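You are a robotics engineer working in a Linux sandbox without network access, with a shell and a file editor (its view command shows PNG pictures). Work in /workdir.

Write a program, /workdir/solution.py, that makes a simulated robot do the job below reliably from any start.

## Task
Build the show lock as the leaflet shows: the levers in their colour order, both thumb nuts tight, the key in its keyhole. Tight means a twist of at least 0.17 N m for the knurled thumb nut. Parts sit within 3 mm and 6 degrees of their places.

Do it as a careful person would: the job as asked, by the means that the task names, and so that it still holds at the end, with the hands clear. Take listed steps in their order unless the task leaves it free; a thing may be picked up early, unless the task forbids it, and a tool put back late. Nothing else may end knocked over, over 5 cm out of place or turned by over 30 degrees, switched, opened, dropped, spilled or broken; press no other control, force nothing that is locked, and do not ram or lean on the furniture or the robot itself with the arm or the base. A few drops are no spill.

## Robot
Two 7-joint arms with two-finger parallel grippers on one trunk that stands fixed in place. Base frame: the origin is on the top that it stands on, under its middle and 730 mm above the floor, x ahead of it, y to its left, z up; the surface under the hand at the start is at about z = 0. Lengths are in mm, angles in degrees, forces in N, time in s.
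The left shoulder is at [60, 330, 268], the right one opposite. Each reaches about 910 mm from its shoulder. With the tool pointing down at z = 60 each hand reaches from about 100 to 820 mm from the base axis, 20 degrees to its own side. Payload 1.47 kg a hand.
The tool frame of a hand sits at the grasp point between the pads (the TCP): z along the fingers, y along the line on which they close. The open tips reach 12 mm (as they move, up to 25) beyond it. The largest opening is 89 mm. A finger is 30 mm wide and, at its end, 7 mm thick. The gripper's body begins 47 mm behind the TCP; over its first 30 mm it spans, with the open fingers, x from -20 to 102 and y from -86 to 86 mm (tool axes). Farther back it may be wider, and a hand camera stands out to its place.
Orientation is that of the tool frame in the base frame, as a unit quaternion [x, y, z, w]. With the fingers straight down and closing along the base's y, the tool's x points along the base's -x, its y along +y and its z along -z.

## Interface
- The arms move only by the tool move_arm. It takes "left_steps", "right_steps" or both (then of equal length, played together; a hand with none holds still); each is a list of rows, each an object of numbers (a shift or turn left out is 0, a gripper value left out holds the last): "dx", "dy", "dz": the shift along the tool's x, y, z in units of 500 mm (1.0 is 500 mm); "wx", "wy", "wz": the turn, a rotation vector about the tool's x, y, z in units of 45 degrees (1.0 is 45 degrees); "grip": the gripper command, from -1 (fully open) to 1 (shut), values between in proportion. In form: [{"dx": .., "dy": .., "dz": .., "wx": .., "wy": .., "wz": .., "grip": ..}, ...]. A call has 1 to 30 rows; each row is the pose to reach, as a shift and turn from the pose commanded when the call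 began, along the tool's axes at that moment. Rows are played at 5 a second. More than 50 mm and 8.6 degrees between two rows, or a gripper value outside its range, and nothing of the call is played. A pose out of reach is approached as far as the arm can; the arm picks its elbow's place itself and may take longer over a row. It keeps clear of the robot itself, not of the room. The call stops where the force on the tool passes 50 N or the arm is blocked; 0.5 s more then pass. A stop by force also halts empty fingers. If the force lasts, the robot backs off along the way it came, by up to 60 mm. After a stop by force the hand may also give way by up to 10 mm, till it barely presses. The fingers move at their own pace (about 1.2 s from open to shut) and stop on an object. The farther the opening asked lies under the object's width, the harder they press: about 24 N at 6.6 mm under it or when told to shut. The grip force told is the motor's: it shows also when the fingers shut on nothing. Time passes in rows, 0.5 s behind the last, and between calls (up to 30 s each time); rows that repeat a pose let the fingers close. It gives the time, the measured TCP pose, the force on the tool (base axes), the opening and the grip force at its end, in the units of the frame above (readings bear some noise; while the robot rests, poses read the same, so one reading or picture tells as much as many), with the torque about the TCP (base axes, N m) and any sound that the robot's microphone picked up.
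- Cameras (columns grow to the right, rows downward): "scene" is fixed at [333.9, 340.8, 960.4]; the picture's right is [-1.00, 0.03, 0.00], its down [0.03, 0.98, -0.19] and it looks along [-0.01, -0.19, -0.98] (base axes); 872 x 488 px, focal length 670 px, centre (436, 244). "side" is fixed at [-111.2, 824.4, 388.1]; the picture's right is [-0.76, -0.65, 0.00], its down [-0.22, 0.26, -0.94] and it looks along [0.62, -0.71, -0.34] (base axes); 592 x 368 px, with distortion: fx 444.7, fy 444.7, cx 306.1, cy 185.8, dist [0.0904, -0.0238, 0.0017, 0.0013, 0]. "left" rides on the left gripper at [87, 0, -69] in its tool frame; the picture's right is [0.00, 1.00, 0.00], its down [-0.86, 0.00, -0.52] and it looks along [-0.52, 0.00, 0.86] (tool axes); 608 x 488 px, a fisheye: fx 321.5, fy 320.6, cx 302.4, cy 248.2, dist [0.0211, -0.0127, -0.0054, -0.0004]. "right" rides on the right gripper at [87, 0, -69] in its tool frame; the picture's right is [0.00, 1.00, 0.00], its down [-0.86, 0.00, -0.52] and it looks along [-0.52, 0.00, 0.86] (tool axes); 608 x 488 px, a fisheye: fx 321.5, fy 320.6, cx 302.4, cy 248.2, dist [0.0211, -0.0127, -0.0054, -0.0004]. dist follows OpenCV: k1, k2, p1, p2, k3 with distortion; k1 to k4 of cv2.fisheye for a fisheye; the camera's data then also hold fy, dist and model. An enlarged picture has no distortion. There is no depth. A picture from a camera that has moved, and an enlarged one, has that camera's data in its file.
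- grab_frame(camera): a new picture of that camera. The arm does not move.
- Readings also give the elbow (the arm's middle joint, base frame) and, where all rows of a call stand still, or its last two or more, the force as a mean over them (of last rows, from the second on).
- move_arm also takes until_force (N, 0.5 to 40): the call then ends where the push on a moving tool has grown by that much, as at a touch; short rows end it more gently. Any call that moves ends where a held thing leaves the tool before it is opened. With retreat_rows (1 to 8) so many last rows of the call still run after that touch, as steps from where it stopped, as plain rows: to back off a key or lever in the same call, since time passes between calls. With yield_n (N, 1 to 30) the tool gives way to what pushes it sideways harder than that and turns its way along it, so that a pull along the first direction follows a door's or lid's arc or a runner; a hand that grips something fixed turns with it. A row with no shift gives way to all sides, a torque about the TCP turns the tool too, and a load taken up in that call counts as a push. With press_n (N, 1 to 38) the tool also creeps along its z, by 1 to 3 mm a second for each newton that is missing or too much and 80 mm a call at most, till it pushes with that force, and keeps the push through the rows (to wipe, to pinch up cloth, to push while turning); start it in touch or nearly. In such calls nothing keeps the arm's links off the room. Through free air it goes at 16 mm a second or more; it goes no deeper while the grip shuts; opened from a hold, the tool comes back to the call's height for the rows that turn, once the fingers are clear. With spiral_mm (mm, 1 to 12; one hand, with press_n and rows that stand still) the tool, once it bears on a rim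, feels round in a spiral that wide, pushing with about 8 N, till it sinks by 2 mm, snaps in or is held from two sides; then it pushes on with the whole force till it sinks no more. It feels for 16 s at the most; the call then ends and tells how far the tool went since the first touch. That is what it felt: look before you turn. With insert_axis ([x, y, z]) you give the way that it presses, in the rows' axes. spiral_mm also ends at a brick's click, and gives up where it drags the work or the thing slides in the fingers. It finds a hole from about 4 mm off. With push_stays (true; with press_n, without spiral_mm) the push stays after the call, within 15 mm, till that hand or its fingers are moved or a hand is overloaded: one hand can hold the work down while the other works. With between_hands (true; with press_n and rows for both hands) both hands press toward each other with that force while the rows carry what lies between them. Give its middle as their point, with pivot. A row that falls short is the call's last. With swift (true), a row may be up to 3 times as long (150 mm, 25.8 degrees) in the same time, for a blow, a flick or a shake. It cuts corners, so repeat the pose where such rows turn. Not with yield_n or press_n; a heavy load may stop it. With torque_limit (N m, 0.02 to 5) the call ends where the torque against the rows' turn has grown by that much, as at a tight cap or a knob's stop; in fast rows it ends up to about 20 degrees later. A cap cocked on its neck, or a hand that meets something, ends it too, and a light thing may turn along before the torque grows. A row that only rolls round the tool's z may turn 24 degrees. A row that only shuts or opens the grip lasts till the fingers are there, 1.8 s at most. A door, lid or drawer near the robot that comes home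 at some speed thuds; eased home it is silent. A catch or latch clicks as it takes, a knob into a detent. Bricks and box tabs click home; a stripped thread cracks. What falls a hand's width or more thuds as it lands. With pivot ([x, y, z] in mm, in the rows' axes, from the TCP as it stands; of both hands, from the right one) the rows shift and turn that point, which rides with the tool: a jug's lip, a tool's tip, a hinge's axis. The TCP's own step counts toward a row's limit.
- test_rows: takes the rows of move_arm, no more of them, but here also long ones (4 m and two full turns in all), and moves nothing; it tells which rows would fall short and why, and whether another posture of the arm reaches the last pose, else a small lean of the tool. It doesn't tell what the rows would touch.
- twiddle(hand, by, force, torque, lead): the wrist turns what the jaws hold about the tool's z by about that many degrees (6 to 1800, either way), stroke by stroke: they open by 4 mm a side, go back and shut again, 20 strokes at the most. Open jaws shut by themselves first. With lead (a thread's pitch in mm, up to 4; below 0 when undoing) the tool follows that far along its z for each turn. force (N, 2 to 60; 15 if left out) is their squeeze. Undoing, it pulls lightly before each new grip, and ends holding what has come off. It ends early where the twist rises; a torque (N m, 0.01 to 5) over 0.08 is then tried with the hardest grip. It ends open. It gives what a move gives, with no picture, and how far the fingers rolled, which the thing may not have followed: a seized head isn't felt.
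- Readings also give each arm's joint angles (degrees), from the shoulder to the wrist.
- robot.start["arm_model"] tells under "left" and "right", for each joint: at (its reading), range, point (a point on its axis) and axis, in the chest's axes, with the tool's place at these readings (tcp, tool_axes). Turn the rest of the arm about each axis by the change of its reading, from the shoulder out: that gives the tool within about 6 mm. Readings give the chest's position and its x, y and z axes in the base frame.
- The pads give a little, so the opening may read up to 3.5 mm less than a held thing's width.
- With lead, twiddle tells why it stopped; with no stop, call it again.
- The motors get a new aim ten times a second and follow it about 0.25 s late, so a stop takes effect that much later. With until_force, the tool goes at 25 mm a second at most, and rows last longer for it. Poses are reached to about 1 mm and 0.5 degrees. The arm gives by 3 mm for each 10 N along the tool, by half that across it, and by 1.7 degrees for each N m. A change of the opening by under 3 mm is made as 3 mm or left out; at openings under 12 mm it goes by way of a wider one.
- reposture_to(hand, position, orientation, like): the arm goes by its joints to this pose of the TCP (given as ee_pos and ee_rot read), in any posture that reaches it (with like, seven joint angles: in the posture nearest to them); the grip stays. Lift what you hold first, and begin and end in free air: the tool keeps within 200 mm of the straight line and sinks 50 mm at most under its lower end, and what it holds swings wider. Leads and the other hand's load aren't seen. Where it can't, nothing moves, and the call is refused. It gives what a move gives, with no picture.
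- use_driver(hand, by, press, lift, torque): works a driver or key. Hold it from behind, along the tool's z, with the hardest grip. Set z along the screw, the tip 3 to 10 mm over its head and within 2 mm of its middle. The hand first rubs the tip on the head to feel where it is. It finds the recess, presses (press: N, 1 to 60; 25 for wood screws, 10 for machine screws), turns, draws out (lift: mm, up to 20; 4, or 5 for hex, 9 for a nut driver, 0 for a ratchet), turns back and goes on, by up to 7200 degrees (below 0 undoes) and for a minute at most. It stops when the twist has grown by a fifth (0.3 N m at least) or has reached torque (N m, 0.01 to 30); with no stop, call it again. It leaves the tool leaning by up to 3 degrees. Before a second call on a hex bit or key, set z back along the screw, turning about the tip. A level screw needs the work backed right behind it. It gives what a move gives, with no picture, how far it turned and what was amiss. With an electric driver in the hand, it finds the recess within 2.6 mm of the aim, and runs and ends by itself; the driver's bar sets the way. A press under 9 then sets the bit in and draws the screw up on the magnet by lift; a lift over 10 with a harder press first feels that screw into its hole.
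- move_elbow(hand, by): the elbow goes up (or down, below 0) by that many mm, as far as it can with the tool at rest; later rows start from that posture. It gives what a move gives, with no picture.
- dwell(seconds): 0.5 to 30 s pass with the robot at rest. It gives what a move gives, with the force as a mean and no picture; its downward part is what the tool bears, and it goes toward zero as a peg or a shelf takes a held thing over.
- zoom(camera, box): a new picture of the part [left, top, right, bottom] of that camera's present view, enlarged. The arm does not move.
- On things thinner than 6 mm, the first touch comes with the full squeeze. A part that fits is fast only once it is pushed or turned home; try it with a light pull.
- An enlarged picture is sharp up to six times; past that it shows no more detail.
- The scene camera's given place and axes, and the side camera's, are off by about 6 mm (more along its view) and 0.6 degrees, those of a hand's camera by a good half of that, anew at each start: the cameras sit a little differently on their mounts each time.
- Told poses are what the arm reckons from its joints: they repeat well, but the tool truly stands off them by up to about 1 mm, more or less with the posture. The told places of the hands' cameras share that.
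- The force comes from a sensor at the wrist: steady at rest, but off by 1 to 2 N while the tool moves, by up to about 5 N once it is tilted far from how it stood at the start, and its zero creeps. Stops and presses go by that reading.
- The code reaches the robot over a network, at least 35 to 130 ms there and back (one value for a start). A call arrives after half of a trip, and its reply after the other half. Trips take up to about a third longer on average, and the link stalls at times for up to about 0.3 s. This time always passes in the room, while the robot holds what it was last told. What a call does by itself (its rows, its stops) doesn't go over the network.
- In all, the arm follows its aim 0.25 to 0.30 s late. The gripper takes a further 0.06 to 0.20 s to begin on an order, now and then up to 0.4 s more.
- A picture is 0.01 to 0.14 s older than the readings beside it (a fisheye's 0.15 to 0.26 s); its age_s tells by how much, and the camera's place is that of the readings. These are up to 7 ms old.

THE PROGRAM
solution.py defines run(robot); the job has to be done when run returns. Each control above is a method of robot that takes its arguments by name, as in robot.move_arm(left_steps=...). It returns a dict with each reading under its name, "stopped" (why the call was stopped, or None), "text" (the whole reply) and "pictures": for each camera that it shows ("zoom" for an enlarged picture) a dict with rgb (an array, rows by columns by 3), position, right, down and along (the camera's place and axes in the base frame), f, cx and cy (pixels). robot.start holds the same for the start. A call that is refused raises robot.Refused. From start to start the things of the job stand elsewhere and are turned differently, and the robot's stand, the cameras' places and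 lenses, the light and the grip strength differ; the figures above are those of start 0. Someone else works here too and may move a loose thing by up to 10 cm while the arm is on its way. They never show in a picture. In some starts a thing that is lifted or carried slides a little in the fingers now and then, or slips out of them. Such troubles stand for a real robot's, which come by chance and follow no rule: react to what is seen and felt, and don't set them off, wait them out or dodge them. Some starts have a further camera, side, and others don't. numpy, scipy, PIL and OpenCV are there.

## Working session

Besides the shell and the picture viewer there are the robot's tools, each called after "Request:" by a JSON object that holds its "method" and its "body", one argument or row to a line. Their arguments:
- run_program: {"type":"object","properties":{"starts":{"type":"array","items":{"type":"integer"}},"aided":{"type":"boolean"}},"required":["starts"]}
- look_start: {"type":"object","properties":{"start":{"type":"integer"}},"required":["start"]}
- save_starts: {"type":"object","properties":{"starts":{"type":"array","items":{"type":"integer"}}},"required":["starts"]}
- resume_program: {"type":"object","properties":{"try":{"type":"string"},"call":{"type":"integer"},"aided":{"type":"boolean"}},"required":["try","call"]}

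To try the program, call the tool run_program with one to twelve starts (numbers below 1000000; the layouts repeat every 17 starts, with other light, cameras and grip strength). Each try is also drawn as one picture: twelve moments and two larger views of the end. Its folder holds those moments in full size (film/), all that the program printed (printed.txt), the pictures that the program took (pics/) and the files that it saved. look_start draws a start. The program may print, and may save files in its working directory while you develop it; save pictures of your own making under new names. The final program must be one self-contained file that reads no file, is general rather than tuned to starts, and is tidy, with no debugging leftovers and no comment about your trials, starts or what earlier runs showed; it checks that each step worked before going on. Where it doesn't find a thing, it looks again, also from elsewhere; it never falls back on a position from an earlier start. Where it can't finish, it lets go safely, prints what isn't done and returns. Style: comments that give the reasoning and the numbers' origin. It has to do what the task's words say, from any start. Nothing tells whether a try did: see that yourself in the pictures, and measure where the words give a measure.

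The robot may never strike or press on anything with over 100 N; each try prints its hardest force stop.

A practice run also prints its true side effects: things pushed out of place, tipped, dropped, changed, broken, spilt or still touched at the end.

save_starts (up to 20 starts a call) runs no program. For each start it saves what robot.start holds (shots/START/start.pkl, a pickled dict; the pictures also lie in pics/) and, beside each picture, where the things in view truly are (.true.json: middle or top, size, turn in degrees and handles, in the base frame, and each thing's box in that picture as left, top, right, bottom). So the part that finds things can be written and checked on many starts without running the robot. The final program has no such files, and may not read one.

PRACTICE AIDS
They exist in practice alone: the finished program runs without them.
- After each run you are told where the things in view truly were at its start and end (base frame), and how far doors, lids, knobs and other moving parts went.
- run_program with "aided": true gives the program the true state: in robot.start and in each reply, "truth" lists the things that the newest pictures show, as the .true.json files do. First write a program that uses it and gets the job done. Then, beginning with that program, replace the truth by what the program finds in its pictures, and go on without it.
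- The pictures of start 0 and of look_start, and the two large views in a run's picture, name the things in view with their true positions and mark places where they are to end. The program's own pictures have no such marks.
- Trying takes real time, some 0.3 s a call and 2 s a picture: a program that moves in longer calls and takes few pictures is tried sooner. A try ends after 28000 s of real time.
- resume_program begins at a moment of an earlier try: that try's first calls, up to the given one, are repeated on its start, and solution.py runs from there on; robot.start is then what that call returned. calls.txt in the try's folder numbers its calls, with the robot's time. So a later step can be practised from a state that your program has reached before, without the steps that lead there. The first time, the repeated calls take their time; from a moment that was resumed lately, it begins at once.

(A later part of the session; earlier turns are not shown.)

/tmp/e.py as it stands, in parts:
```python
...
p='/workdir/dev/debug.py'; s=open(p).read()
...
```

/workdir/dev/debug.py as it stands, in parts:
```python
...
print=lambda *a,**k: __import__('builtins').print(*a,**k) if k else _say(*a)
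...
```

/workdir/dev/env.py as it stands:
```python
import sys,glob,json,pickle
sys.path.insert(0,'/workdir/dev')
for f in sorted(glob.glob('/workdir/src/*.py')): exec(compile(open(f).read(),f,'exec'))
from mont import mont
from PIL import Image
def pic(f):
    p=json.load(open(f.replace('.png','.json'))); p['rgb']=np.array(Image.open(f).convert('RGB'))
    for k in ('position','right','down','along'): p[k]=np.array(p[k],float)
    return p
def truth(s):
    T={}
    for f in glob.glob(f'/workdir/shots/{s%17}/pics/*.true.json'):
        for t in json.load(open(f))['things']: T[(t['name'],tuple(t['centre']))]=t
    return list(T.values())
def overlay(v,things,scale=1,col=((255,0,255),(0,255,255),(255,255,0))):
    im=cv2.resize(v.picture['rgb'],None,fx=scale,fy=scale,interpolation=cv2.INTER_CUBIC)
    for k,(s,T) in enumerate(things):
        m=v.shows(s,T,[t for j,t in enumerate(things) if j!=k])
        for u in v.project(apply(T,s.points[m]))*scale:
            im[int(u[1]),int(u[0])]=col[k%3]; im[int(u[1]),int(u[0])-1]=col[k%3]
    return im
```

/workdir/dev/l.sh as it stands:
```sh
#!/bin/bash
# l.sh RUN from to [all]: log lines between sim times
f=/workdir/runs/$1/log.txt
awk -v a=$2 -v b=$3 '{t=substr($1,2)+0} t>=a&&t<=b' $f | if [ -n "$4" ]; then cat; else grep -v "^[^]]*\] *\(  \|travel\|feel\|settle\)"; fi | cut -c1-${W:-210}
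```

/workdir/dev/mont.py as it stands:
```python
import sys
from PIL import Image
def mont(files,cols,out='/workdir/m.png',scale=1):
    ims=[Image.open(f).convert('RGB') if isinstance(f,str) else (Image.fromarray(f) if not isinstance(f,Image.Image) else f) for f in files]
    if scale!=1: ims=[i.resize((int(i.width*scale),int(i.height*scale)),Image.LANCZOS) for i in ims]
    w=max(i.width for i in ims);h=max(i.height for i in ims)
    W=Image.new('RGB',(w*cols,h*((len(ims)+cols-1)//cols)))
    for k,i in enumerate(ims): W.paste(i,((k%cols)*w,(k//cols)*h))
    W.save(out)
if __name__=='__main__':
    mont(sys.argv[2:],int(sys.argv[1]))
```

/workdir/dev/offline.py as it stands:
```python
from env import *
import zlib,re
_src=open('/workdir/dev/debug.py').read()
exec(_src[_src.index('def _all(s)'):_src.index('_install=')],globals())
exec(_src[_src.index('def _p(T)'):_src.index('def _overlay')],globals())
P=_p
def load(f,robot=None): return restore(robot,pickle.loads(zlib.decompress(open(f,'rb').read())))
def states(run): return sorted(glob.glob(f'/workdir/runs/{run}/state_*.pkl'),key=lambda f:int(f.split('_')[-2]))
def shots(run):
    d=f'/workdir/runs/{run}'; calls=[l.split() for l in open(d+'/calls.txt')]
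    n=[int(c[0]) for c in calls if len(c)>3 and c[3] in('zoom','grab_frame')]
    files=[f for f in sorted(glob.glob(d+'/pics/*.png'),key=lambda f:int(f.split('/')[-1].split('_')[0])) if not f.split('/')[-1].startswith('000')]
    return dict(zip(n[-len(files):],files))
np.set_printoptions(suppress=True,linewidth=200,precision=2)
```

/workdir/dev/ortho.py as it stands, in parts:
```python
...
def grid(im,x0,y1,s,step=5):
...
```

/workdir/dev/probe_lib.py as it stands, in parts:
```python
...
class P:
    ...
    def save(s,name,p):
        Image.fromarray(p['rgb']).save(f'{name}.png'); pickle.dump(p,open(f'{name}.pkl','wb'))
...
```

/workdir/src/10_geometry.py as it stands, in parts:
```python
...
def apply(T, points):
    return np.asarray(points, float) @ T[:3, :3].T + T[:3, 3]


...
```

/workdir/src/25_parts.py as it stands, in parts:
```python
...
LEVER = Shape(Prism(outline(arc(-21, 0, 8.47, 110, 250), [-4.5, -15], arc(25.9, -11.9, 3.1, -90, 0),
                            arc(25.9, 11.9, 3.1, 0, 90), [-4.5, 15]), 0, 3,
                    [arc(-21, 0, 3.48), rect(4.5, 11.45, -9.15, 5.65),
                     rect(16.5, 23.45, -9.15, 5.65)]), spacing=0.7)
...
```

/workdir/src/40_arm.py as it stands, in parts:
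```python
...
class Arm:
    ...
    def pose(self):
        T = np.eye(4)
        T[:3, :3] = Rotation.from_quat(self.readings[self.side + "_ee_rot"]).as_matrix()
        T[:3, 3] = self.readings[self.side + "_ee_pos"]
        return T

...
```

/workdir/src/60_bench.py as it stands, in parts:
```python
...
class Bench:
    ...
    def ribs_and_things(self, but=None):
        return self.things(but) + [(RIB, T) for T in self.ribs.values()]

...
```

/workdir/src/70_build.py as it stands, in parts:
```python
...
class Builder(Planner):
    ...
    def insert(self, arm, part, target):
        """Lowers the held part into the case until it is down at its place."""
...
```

View /tmp/k.png

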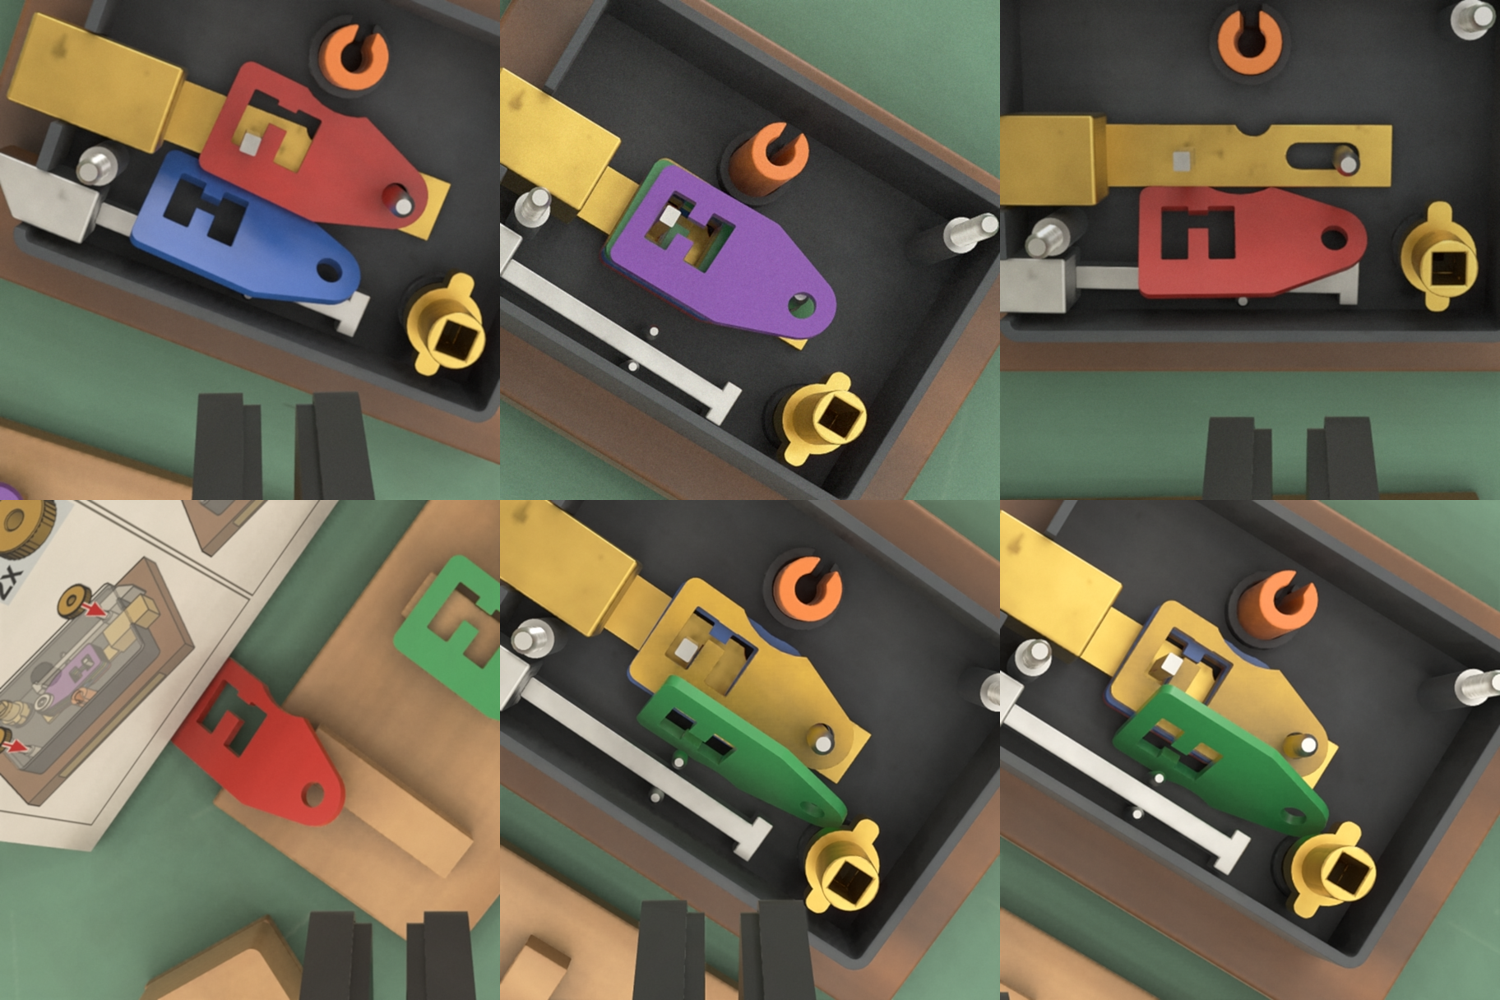

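```bash
cd /workdir; grep -h "passed its limit\|blocked" runs/019_start3[4-9]/log.txt runs/019_start4*/log.txt | grep -v "TROUBLE\|PRINT" | sed 's/move_arm {} | stops so far: [0-9]*,//; s/the hardest at [0-9]* N//; s/(the readings.*measured one//; s/the force on the tool passed its limit//' | cut -c1-170 | awk 'NR<=4 || NR%5==0'; echo; grep -n "DROP" runs/019_start37/log.txt; W=200 dev/l.sh 019_start37 1000 1400 | grep -v "fallen?" | head -30
```

```text
[2481s c1319]      stopped in row 19 (left hand):  at 63 N  [635.9, 441.2, 167.2] F [-2.2, 0.6, 4.8] M [0.12, 0.21, 0.06] gap 32.9
[1227s c703]      stopped in row 20 (left hand):  at 53 N  [593.0, 83.8, 142.4] F [-3.0, -1.0, 5.9] M [0.31, -0.67, 0.09] gap 4.1
[1242s c712]      stopped in row 18 (left hand):  at 73 N  [594.5, 67.1, 158.2] F [-3.3, 0.0, 5.2] M [0.04, -0.76, 0.11] gap 4.1
[1255s c720]      stopped in row 18 (left hand):  at 72 N  [593.7, 63.7, 159.0] F [-3.6, -0.1, 4.9] M [0.01, -0.79, 0.07] gap 4.1
[1266s c728]      stopped in row 13 (left hand):  at 50 N  [583.6, 66.9, 170.5] F [-1.1, -0.2, 1.5] M [0.04, -0.21, 0.04] gap 4.1
[1331s c768]      stopped in row 18 (left hand):  at 52 N  [595.9, 77.4, 151.3] F [-2.3, 0.1, 4.9] M [0.19, -0.6, 0.11] gap 4.1
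[1402s c811]      stopped in row 18 (left hand):  at 67 N  [595.8, 72.2, 149.3] F [-7.8, 2.8, 0.8] M [-0.2, -0.59, 0.41] gap 4.1
[1467s c852]      stopped in row 18 (left hand):  at 53 N  [593.9, 79.9, 148.0] F [-2.6, -0.4, 4.9] M [0.26, -0.67, 0.11] gap 4.1
[1538s c895]      stopped in row 18 (left hand):  at 54 N  [589.0, 84.7, 138.0] F [-3.0, -0.8, 4.7] M [0.24, -0.58, 0.12] gap 4.1
[1877s c1152]    move_arm {'press_n': 4} | stops so far: 1,  stopped in row 12 (right hand):  at 50 N  [277.8, 111.9, 53.0] F [0.4, 0.2, -0.1] M [-0.06, 0.04, 0.03] gap 0
[1305s c742]      stopped in row 17 (left hand):  at 55 N  [592.7, 266.4, 156.4] F [-1.5, -1.7, 5.9] M [0.23, -0.64, -0.14] gap 4.1

142:[418s c244] PRINT DROP latch bar case
238:[682s c406] PRINT DROP sleeve mid
385:[1097s c639] PRINT DROP gold lever lift
[1015s c580] look_at_held red lever change [ 0.22 -0.59  0.04 -0.08  0.13  0.37] gap 30.0
[1024s c584] look_at_held red lever change [-0.02 -0.19 -0.34  0.03  0.08  0.05] gap 30.0
[1029s c589] look_at_held red lever change [-0.02 -0.07  0.03  0.03  0.02 -0.01] gap 30.0
[1038s c596] inspect >>> red lever [0.4 0.1] [ 0.4 -0.2  0.  -0.   0.1 -0.1]
[1038s c598] plan === blue lever (478.4,161.6,18.0 y-0.1 l0.0) left cost 5.4 gap 40.0 pick [ -21.  476.   42. -159.   -0.    0.    0.] place [ -44.  258.   53. -144.]
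[1054s c608] look_at_held blue lever change [ 0.41 -0.42 -0.12 -0.05  0.05  0.38] gap 30.0
[1062s c612] look_at_held blue lever change [-0.1  -0.21 -0.3  -0.02  0.13  0.07] gap 30.0
[1067s c617] look_at_held blue lever change [-0.03 -0.    0.03 -0.02  0.02 -0.05] gap 30.0
[1077s c625] inspect >>> blue lever [0.6 0.4] [ 0.4 -0.1  0.5 -0.2 -0.3  0. ]
[1077s c627] plan === gold lever (478.3,57.6,18.0 y-0.1 l0.0) left cost 4.3 gap 40.0 pick [ -31.  522.   42. -149.    0.    0.   -0.] place [ -44.  259.   56. -144.]
[1092s c637] look_at_held gold lever change [-0.02  0.15 -0.11  0.02  0.13 -0.02] gap 30.0
[1097s c639] PRINT DROP gold lever lift
[1097s c639] (477.8,58.0,132.9 y-0.1 l0.2)
[1101s c642] install TROUBLE the part has slipped out of the fingers
[1101s c642] PRINT Another attempt is needed: the part has slipped out of the fingers.
[1104s c644] recover done
[1170s c667] confirm gold lever False None
[1192s c679] confirm gold lever False None
[1206s c689] confirm gold lever True (536.7,59.7,0.0 y89.6 l0.0)
[1206s c689] find gold lever (536.7,59.7,0.0 y89.6 l0.0)
[1206s c690] plan === gold lever (536.7,59.7,0.0 y89.6 l0.0) NONE
[1206s c690] plan_drag === gold lever (536.7,59.7,0.0 y89.6 l0.0) to (523.7,52.2,0.0 y89.6 l0.0) NONE
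[1206s c690] plan_drag === gold lever (536.7,59.7,0.0 y89.6 l0.0) to (523.7,67.2,0.0 y89.6 l0.0) NONE
[1206s c690] plan_drag === gold lever (536.7,59.7,0.0 y89.6 l0.0) to (510.7,44.7,0.0 y89.6 l0.0) NONE
[1206s c690] plan_drag === gold lever (536.7,59.7,0.0 y89.6 l0.0) to (521.7,33.7,0.0 y89.6 l0.0) NONE
[1206s c690] install TROUBLE no arm can get at the gold lever
[1206s c690] PRINT Another attempt is needed: no arm can get at the gold lever.
[1212s c692] recover done
[1227s c703] PRINT Another attempt is needed: the left arm was stopped: stopped in row 20 (left hand): the force on the tool passed its limit at 53 N (the readings are from after the stop); the comman
[1230s c705] recover done
```

```bash
cd /workdir; python3 - <<'E'
import sys; sys.path.insert(0,'dev')
from env import *
for s in range(17):
    for t in truth(s):
        if 'leaflet' in t['name'].lower() or 'sheet' in t['name'].lower(): print(s,{k:v for k,v in t.items() if k!='box'}); break
print(sorted({t['name'] for t in truth(3)}))
E
ls shots/3/pics; python3 -c "
from PIL import Image
a=Image.open('/workdir/shots/3/pics/000_scene.png'); import os
b=Image.open('/workdir/start0/pics/000_side.png')
W=Image.new('RGB',(872+592,488)); W.paste(a,(0,0)); W.paste(b,(872,0)); W.save('/tmp/k.png')"
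```

```text
8 {'name': 'show lock leaflet', 'centre': [596.0, 72.0, 133.0], 'size': [420.0, 193.0, 265.0], 'yaw': -88.0, 'tilt': 0, 'foot_top_z': [0.0, 265.0]}
9 {'name': 'show lock leaflet', 'centre': [601.0, 124.0, 133.0], 'size': [420.0, 193.0, 265.0], 'yaw': -91.0, 'tilt': 0, 'foot_top_z': [0.0, 265.0]}
12 {'name': 'show lock leaflet', 'centre': [638.0, 107.0, 133.0], 'size': [420.0, 193.0, 265.0], 'yaw': -90.0, 'tilt': 0, 'foot_top_z': [0.0, 265.0]}
13 {'name': 'show lock leaflet', 'centre': [646.0, 75.0, 133.0], 'size': [420.0, 193.0, 265.0], 'yaw': -90.0, 'tilt': 0, 'foot_top_z': [0.0, 265.0]}
14 {'name': 'show lock leaflet', 'centre': [638.0, 74.0, 133.0], 'size': [420.0, 193.0, 265.0], 'yaw': -91.0, 'tilt': 0, 'foot_top_z': [0.0, 265.0]}
['blue lock lever', 'clear lock cover', 'gold lock lever', 'green lock lever', 'handle follower', 'key block', 'keyway sleeve', 'knurled thumb nut', 'latch bar', 'lock bolt', 'pivot collar', 'purple lock lever', 'red lock lever', 'show lock case', 'show lock key']
000_left.json
000_left.png
000_left.true.json
000_right.json
000_right.png
000_right.true.json
000_scene.json
000_scene.png
000_scene.true.json
000_side.json
000_side.png
000_side.true.json
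```

View /tmp/k.png

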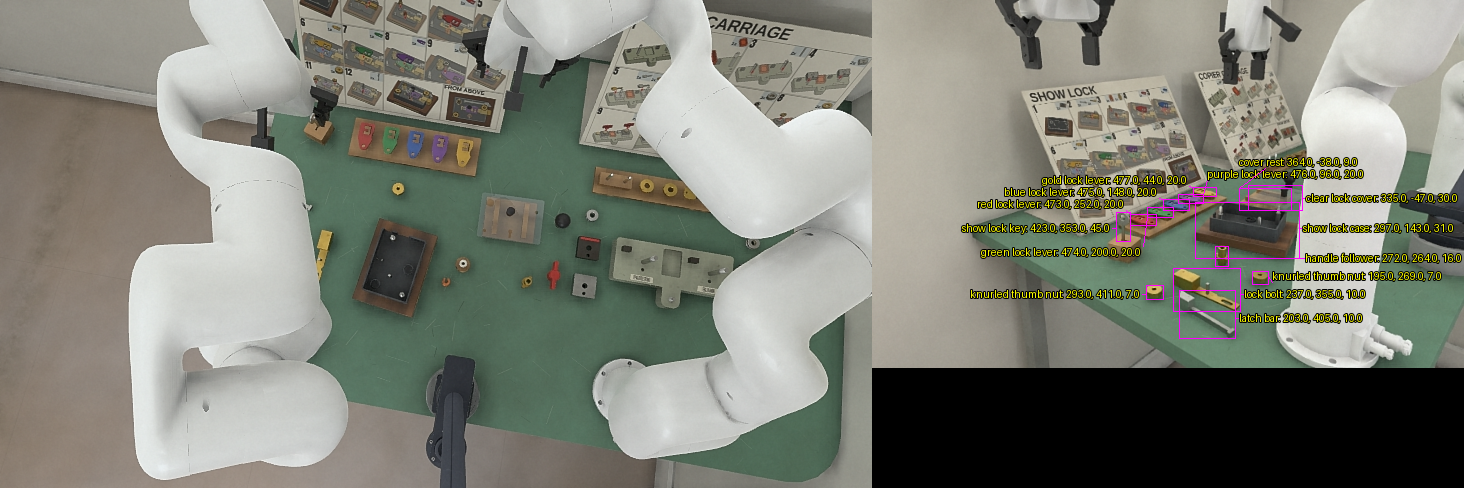

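```bash
cd /workdir; cat dev/t13.py; ls runs/019_start37/state* | tail -3; python3 - <<'E'
import sys; sys.path.insert(0,'dev')
from offline import *
b=load(sorted(states('019_start37'))[0]); 
fs=states('019_start37'); b=load([f for f in fs if 'gold' in f][1])
g=[p for p in b.parts if p.name.startswith('gold')][0]
g.pose=pose(536.7,59.7,0,89.6)
room=b.map.room(b.ribs_and_things(g),18)
heights=room.__closure__
for c in heights:
    v=c.cell_contents
    if isinstance(v,np.ndarray) and v.ndim==2: H=v
x0,y0=b.map.grid[0,0,:2]
sub=H[int(-120-y0):int(420-y0),int(400-x0):int(760-x0)]
im=cv2.applyColorMap(np.clip(np.sqrt(sub)*16,0,255).astype(np.uint8),cv2.COLORMAP_JET)[...,::-1].copy()
c=(apply(g.pose,LEVER.corners)[:,:2]-[400,-120]).astype(np.int32); cv2.polylines(im,[cv2.convexHull(c)],True,(255,255,255))
im=cv2.resize(im,None,fx=1.6,fy=1.6,interpolation=cv2.INTER_NEAREST)
s=shots('019_start37'); k=max(x for x in s if x<=689); p=np.array(Image.open(s[k]).convert('RGB'))
W=Image.new('RGB',(im.shape[1]+608,im.shape[0])); W.paste(Image.fromarray(im),(0,0)); W.paste(Image.fromarray(p),(im.shape[1],0)); W.save('/tmp/k.png')
print(H[int(60-y0),int(515-x0):int(570-x0)])
E
```

```text
from offline import *
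from collections import Counter
Arm.reaches=lambda s,*a:True
Arm.set_gap=lambda s,g:None
Bench.use=lambda s,a:None
def why(b,p):
    room=b.map.room(b.ribs_and_things(p),18); C=Counter()
    for g in chain(p.pinch_grips(),p.grips):
        T=p.pose@g.pose; pts=hand_points(g.width-2); r='ok'
        if lean_of(T)<122: r='lean'
        elif room(apply(T,pts))<0: r='close'
        else:
            pts=hand_points(g.width+5)
            if room(np.vstack([apply(T@pose(z=-k),pts) for k in (0,15,40)]))<0: r='open'
        bad=[apply(T,q).round() for q in pts if room(apply(T,q)[None])<0][:1]
        C[g.width,r]+=1
        if C[g.width,r]<3: print(g.width,r,P(T),bad)
    print(C)
if __name__=='__main__':
    b=load(states('015_start12')[-1]); [b.map.explain(RIB,T) for T in b.ribs.values()]
    p=b.parts[4]; print(P(p.pose),P(b.ribs[p]),p.shape.lowest(p.pose),p.pose[:3,:3]); why(b,p)
    b=load(states('014_start3')[0]); p=b.key
    for k in range(4): b.parts[k].pose=None
    b.note(p,p.shape.laid(pose(300,330,0,30),p.shape.settles(np.array((1.,0,0))))); why(b,p)
    b=load(states('015_start1')[-1]); p=b.parts[4]; r=b.plan_drag(p,b.case.pose@p.seat); print(r and (r.arm.side,r.cost,P(inv(b.case.pose)@p.pose@r.grip.pose)))
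runs/019_start37/state_906_gold.pkl
runs/019_start37/state_915_gold.pkl
runs/019_start37/state_923_gold.pkl
[ 8.04  8.04  8.04  8.04  8.04  8.04  0.    0.    0.    0.    0.    0.    0.    0.    0.    0.    0.    0.    0.    0.    0.    0.    0.    0.    0.    0.    0.    0.    0.   18.   18.   18.   18.
 18.   18.   18.   18.   18.   18.   18.   18.   19.2  20.8  22.4  24.   25.6  27.2  28.8  30.4  32.   33.6  35.2  36.8  38.4  40.  ]
```

View /tmp/k.png

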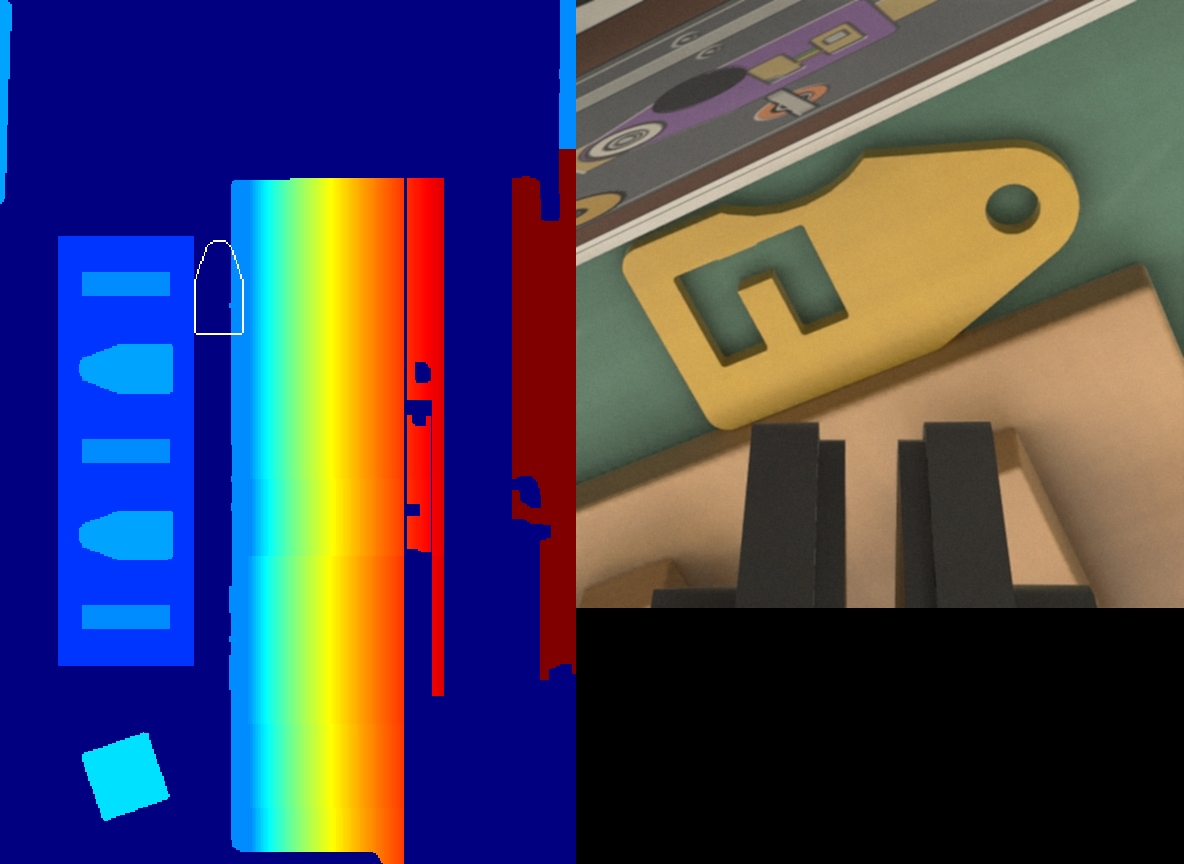

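```bash
cd /workdir; W=190 dev/l.sh 019_start35 760 1060 all | grep -v "settle\|fit CASE" | head -75
```

```text
[772s c453] travel left [ -6. 192. 146. -10.] J [-14. -63.  21. 173.  20.  70. -27.] elbow [-168.  254.  444.]
[773s c455]   fit LEVER 0.83 (277.5,302.7,121.0 y164.4 l0.7)
[773s c455] look_at_held green lever change [ 0.48  0.61  0.56  0.12 -0.66  0.1 ] gap 30.0
[776s c458] feel left 10.95 off [ 0.38  0.09 10.95 -0.    0.21 -0.19] F [0.7, -0.1, 0.5]
[777s c460]   fit LEVER 0.91 (278.3,303.4,61.0 y164.5 l0.2)
[777s c460] look_at_held green lever change [ 0.07  0.21 -0.3   0.01  0.26 -0.03] gap 30.0
[778s c462] PRINT Another attempt is needed: the left arm has fallen short of its goal.
[783s c465] free_place (299.8,459.9,0.3 y-149.7 l0.7)(299.8,459.9,0.0 y-149.7 l0.0)
[788s c466] travel left [ 28. 244. 140.   2.] J [-43. -43.  16. 167.  13.  56.  -9.] elbow [-50. 209. 517.]
[793s c468]    move_arm {'until_force': 4.0} | stopped in row 12 (left hand): TOUCH line, as far along as the tool got [275.9, 446.7, 25.6] F [0.3, 0.0, 1.1] M [-0.05, 0.04, -0.01] gap 30.0
[793s c468] feel left 2.06 off [-0.68  0.46  2.06 -0.22 -0.06  0.02] F [0.3, 0.0, 1.1]
[798s c470] recover done
[801s c472] travel left [ 28. 400. 330.   2.] J [-46. -16.  16. 116.   4.  80.  -2.] elbow [ 49. 298. 564.]
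[803s c473]    reposture_to {'hand': 'left', 'position': [411.76261936393246, 520.6132265665161, 330.0], 'like': [-28.459214844033763, -20, 0, 120, 0, 75, np.float64(1.6689944090738607)], 'o
[803s c475] plan === green lever (299.8,459.9,0.0 y-149.7 l0.0) left cost 21.1 gap 40.0 pick [ 28. 246.  25.   2.  -0.  -0.  -0.] place [ -6. 194.  61.  -9.]
[808s c477] travel left [ 28. 244. 141.   2.] J [-26. -42.  -2. 167.  -2.  55.   3.] elbow [-81. 262. 521.]
[809s c479]   fit LEVER 0.94 (299.6,461.6,0.3 y-149.7 l0.0)
[814s c482] feel left 0.70 off [-0.72 -0.23  0.7   0.1   0.16  0.16] F [0.2, -0.2, 0.7]
[816s c484]    move_arm {'until_force': 3} | stopped in row 3 (left hand): TOUCH line, as far along as the tool got [276.7, 447.9, 24.6] F [0.4, 0.6, 1.9] M [-0.05, 0.05, -0.01] gap 40.0
[816s c484] feel left 1.00 off [-0.36  0.03  1.    0.14 -0.08  0.  ] F [0.4, 0.6, 1.9]
[818s c486]   fit LEVER 0.94 (300.2,461.2,0.3 y-149.7 l0.4)
[818s c486] look_at_held green lever change [0.22 0.66 0.08 0.13 0.33 0.08] gap 30.0
[826s c488] travel left [ -6. 194. 145. -10.] J [  1. -60.   5. 174.   5.  66. -14.] elbow [-167.  331.  460.]
[827s c490]   fit LEVER 0.87 (279.2,302.8,119.0 y164.7 l0.3)
[827s c490] look_at_held green lever change [ 0.16 -0.1   0.52 -0.   -0.19 -0.09] gap 30.0
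[830s c493] feel left -0.66 off [-0.25  0.91 -0.6   0.42 -0.06 -0.21] F [0.4, 0.1, 0.4]
[831s c495]   fit LEVER 0.92 (279.3,304.1,49.5 y164.4 l0.3)
[831s c495] look_at_held green lever change [ 0.03  0.15 -0.06 -0.01  0.05  0.06] gap 30.0
[835s c499] feel left 12.62 off [-0.25  0.23 12.62  0.   -0.   -0.  ] F [0.2, 0.1, 0.4]
[836s c500] feel left 12.72 off [-0.09  0.08 12.72  0.   -0.   -0.  ] F [0.3, 0.1, 0.5]
[839s c503]   fit LEVER 0.91 (279.0,302.4,50.1 y164.6 l0.2)
[839s c503] look_at_held green lever change [ 0.06 -0.24 -0.13 -0.08 -0.01 -0.  ] gap 30.0
[842s c506] feel left 12.65 off [-0.21  0.01 12.65  0.   -0.   -0.  ] F [1.0, 0.0, 0.5]
[843s c507] feel left 12.75 off [-0.09  0.08 12.75  0.   -0.   -0.  ] F [0.9, 0.0, 0.6]
[845s c510]   fit LEVER 0.91 (279.1,303.3,50.2 y164.5 l0.2)
[845s c510] look_at_held green lever change [ 0.03  0.1  -0.28 -0.07  0.11  0.1 ] gap 30.0
[849s c514] feel left 11.56 off [ 0.01  0.05 11.56  0.   -0.   -0.  ] F [0.4, 0.1, 0.1]
[850s c515] feel left 11.56 off [-0.09  0.07 11.56  0.   -0.   -0.  ] F [0.3, 0.2, 0.1]
[853s c518]   fit LEVER 0.91 (280.2,302.0,50.1 y164.5 l0.3)
[853s c518] look_at_held green lever change [-0.05  0.14  0.02 -0.06  0.18  0.  ] gap 30.0
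[861s c525] feel left 13.98 off [ 0.01  0.06 13.98  0.   -0.   -0.  ] F [0.6, -0.3, 0.3]
[863s c528]   fit LEVER 0.90 (277.9,302.7,50.3 y164.4 l0.4)
[863s c528] look_at_held green lever change [-0.04 -0.08 -0.22 -0.    0.23  0.05] gap 30.0
[868s c532]    move_arm {'until_force': 4} | left hand out of reach, approached as far as the arm can: row 5 (row 5: the arm would meet the robot's body; short by 3.0 mm and 0.0 degrees) sto
[868s c532] feel left 9.83 off [-0.36 -0.18  9.84  0.13  0.1  -0.  ] F [0.5, 0.1, 0.2]
[869s c533] feel left 9.93 off [-0.01  0.06  9.93 -0.13 -0.1   0.  ] F [0.3, -0.1, 0.2]
[871s c536]   fit LEVER 0.91 (278.8,302.0,49.3 y165.0 l0.2)
[871s c536] look_at_held green lever change [-0.02  0.05 -0.11 -0.02  0.05 -0.11] gap 30.0
[876s c540] feel left 11.34 off [-0.32  0.12 11.34  0.1  -0.13 -0.11] F [0.7, -1.6, 1.8]
[877s c541] feel left 11.34 off [ 0.07  0.01 11.34 -0.    0.    0.  ] F [0.7, -1.6, 1.8]
[878s c542] install TROUBLE the green lever does not go in
[878s c542] PRINT Another attempt is needed: the green lever does not go in.
[883s c545] free_place (339.8,419.9,0.0 y-150.0 l0.0)(339.8,419.9,0.0 y-150.0 l0.0)
[888s c546] travel left [ 17. 267. 140.  13.] J [-36. -36.  21. 162.  15.  54.   1.] elbow [-38. 235. 533.]
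[893s c548]    move_arm {'until_force': 4.0} | stopped in row 12 (left hand): TOUCH line, as far along as the tool got [317.2, 406.9, 25.6] F [0.5, 0.0, 1.0] M [-0.01, 0.09, 0.0] gap 30.0
[893s c548] feel left 1.84 off [-0.96 -0.05  1.85  0.04 -0.47  0.2 ] F [0.5, 0.0, 1.0]
[898s c550] recover done
[898s c552] plan === green lever (339.8,419.9,0.0 y-150.0 l0.0) left cost 25.1 gap 40.0 pick [ 17. 267.  25.  13.  -0.   0.  -0.] place [ -6. 193.  61.  -9.]
[902s c554] travel left [ 17. 267. 140.  14.] J [-34. -37.  19. 163.  14.  53.   2.] elbow [-43. 239. 532.]
[903s c556]   fit LEVER 0.95 (340.0,420.8,0.1 y-149.6 l0.1)
[908s c559] feel left 0.51 off [-0.21 -0.18  0.51  0.02  0.07  0.12] F [0.5, -0.2, 0.4]
[910s c561]    move_arm {'until_force': 3} | stopped in row 3 (left hand): TOUCH line, as far along as the tool got [316.7, 407.1, 24.7] F [0.5, 0.1, 1.8] M [-0.03, 0.05, -0.01] gap 40.0
[910s c561] feel left 1.10 off [-0.22 -0.02  1.1   0.    0.    0.  ] F [0.5, 0.1, 1.8]
[912s c563]   fit LEVER 0.93 (340.2,421.2,0.1 y-148.9 l0.4)
[912s c563] look_at_held green lever change [ 0.28  0.2   0.11  0.09  0.28 -0.73] gap 30.0
[920s c565] travel left [ -6. 194. 145. -10.] J [-10. -61.  17. 173.  16.  68. -24.] elbow [-166.  277.  455.]
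[921s c567]   fit LEVER 0.90 (278.6,303.0,119.5 y164.4 l0.1)
[921s c567] look_at_held green lever change [-0.06 -0.09 -0.07 -0.01  0.24 -0.13] gap 30.0
[925s c570] feel left 0.36 off [0.07 0.26 0.36 0.12 0.09 0.24] F [0.7, -0.2, 0.3]
[926s c572]   fit LEVER 0.90 (278.6,303.9,49.9 y164.8 l0.2)
[926s c572] look_at_held green lever change [ 0.07  0.1   0.1  -0.05 -0.09  0.09] gap 30.0
[930s c576] feel left 8.65 off [-0.15  0.26  8.65 -0.    0.    0.  ] F [0.9, -0.2, 0.3]
[931s c577] feel left 8.65 off [ 0.09 -0.01  8.65 -0.    0.    0.  ] F [1.1, -0.1, 0.3]
[934s c580]   fit LEVER 0.92 (278.3,302.9,49.0 y164.8 l0.3)
[934s c580] look_at_held green lever change [ 0.18  0.25  0.21 -0.07 -0.23  0.12] gap 30.0
```

```bash
cd /workdir; W=150 dev/l.sh 019_start35 0 1500 all | grep "plan ===\|travel left \[ *-\?[0-9]*\. 19\|inspect" | cut -c1-175; echo; for r in 015_start1 014_start1; do grep "plan ===.*lever\|travel left \[ *-\?[0-9]*\. 19" runs/$r/log.txt | cut -c1-175 | head -4; done
```

```text
[228s c137] plan === latch bar (234.0,413.8,0.1 y-0.2 l0.2) left cost 3.0 gap 23.4 pick [ 21. 231.  26. -21.   0.   0.   0.] RELAY w13.4
[269s c160] plan === latch bar (260.0,460.0,0.0 y120.0 l0.0) left cost 7.3 gap 23.4 pick [  43.  244.   33. -103.   -0.  -25.   -0.] place [-15. 137. 
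[333s c196] inspect >>> latch bar [0.4 0.8] [-0.2  0.4 -0.1 -0.1 -0.  -0.8]
[355s c208] plan === bolt (346.9,472.1,0.2 y1.2 l0.2) left cost 4.1 gap 31.6 pick [ 23. 360.  27. -22.  -0.   0.   0.] RELAY w21.6
[406s c232] plan === bolt (280.0,180.0,0.0 y-150.0 l0.0) right cost 9.4 gap 47.4 pick [ 69. 526.  32.  51.  -0.  -0.   0.] place [ 76. 669.  54.  -1.]
[458s c263] inspect >>> bolt [0.4 0.3] [-0.1 -0.1  0.4 -0.1  0.2 -0.2]
[458s c265] plan === sleeve (245.7,-11.4,-0.1 y128.9 l0.1) right cost 6.7 gap 25.0 pick [ 60. 366.  38. -21.  -0.  -0.  -0.] place [ 71. 695.  61.   3
[500s c293] inspect >>> sleeve [0.3 0.8] [ 0.3  0.1 -0.   0.1  0.1  0.8]
[501s c296] plan === follower (110.4,139.8,0.0 y15.0 l0.1) right cost 1.1 gap 23.6 pick [ 84. 472.  51.  11.   0.   0.  -0.] place [ 67. 650.  73.  -3
[538s c322] inspect >>> follower [0.5 0.2] [   0.3   -0.3    0.1    0.    -0.1 -179.8]
[557s c332] plan === red lever (474.4,362.5,18.3 y-6.8 l0.2) left cost 15.3 gap 40.0 pick [  4. 442.  42. 169.  -0.  -0.  -0.] place [ -6. 192.  50. -
[589s c346] travel left [ -6. 192. 145. -10.] J [  9. -60.  -4. 174.  -4.  66.  -7.] elbow [-164.  370.  460.]
[603s c360] inspect >>> red lever [0.4 0.2] [-0.1 -0.4  0.  -0.   0.1 -0.2]
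[603s c362] plan === blue lever (462.0,259.0,18.4 y-6.8 l0.1) left cost 12.9 gap 40.0 pick [ -10.  435.   42. -177.   -0.   -0.   -0.] place [ -6. 194
[639s c377] travel left [ -6. 193. 145.  -9.] J [ 34. -65. -29. 172. -28.  73.  15.] elbow [-131.  490.  432.]
[658s c395] inspect >>> blue lever [0.4 0.1] [-0.2 -0.3  0.2 -0.  -0.  -0.1]
[670s c401] plan === gold lever (450.6,155.3,18.0 y-6.7 l0.0) right cost 7.6 gap 40.0 pick [ 49. 638.  42. -56.  -0.  -0.  -0.] place [ 73. 670.  56. 
[721s c431] inspect >>> gold lever [0.5 0.1] [ 0.  -0.5  0.1  0.  -0.1 -0.1]
[740s c440] plan === green lever (468.2,310.6,18.4 y-6.8 l0.2) left cost 16.1 gap 40.0 pick [ -3. 435.  42. 176.  -0.  -0.  -0.] place [ -6. 192.  59.
[772s c453] travel left [ -6. 192. 146. -10.] J [-14. -63.  21. 173.  20.  70. -27.] elbow [-168.  254.  444.]
[803s c475] plan === green lever (299.8,459.9,0.0 y-149.7 l0.0) left cost 21.1 gap 40.0 pick [ 28. 246.  25.   2.  -0.  -0.  -0.] place [ -6. 194.  61
[826s c488] travel left [ -6. 194. 145. -10.] J [  1. -60.   5. 174.   5.  66. -14.] elbow [-167.  331.  460.]
[898s c552] plan === green lever (339.8,419.9,0.0 y-150.0 l0.0) left cost 25.1 gap 40.0 pick [ 17. 267.  25.  13.  -0.   0.  -0.] place [ -6. 193.  61
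[920s c565] travel left [ -6. 194. 145. -10.] J [-10. -61.  17. 173.  16.  68. -24.] elbow [-166.  277.  455.]
[1000s c629] plan === green lever (279.8,180.1,0.0 y150.0 l0.0) right cost 15.9 gap 40.0 pick [ 69. 559.  25.  81.   0.  -0.  -0.] place [ 73. 668.  6
[1045s c658] inspect >>> green lever [1.  0.4] [ 0.3 -0.9  0.1  0.1 -0.1 -0.4]
[1045s c660] plan === purple lever (455.8,207.4,18.3 y-6.8 l0.1) right cost 7.1 gap 40.0 pick [ 52. 681.  42. -58.   0.   0.  -0.] place [ 73. 669.  6
[1119s c703] inspect >>> purple lever [0.6 0.7] [-0.2 -0.6 -0.   0.1 -0.1 -0.7]
[1121s c706] plan === collar (175.4,169.1,17.9 y0.0 l0.0) right cost 7.7 gap 25.0 pick [ 77. 512.  44.   3.   0.   0.  -0.] place [ 69. 671.  67.  -5.
[1168s c739] inspect >>> collar [0.5 0.1] [  -0.2   -0.5    0.     0.     0.2 -180. ]
[1168s c741] plan === cover (400.6,64.9,10.4 y83.5 l13.6) right cost 3.0 gap 27.0 pick [ 49. 517.  45.  34.  14.   0.  -0.] place [ 71. 662.  80.  94.
[1211s c770] inspect >>> cover [0.9 0.1] [ 0.1 -0.9 -0.4 -0.   0.  -0.1]
[1230s c780] plan === nut (109.7,411.9,0.0 y1.9 l0.1) left cost 6.6 gap 33.0 pick [ 59.  99.  30.   1.   0. -25.  -0.] RELAY w23
[1266s c801] plan === nut (260.0,480.0,0.0 y-30.0 l0.0) left cost 1.1 gap 33.0 pick [ 37. 250.  30.  -7.   0.   0.  -0.] place [ -1. 274.  81.   6.]
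[1467s c833] inspect >>> nut [0.4 0.1] [ -0.    0.3  -0.3  -0.    0.1 140. ]
[1469s c836] plan === nut (411.2,528.7,0.0 y1.0 l0.0) left cost 11.9 gap 33.0 pick [ 30. 403.  30.  -8.  -0.   0.   0.] place [-10. 167.  81.  -5.]

[940s c586] plan === red lever (473.4,362.5,18.0 y-6.6 l0.0) left cost 13.9 pick [  4. 441.  42. 170.  -0.   0.   0.] place [ -6. 193.  50.  -9.]
[976s c601] travel left [ -5. 193. 145. -10.] J [ 58. -84. -49. 169. -48.  91.  35.] elbow [-59. 595. 333.]
[1058s c647] plan === red lever (278.0,300.5,25.9 y173.2 l1.6) right cost 16.9 pick [ 73. 663.  51. 100.   2.   0.  -0.] place [ 73. 669.  51.  91.]
[1081s c659] plan === red lever (276.9,300.3,26.1 y173.0 l1.5) right cost 25.7 pick [ 73. 662.  52. -80.  -1.  -0.  -0.] place [ 73. 669.  51. -89.]
```

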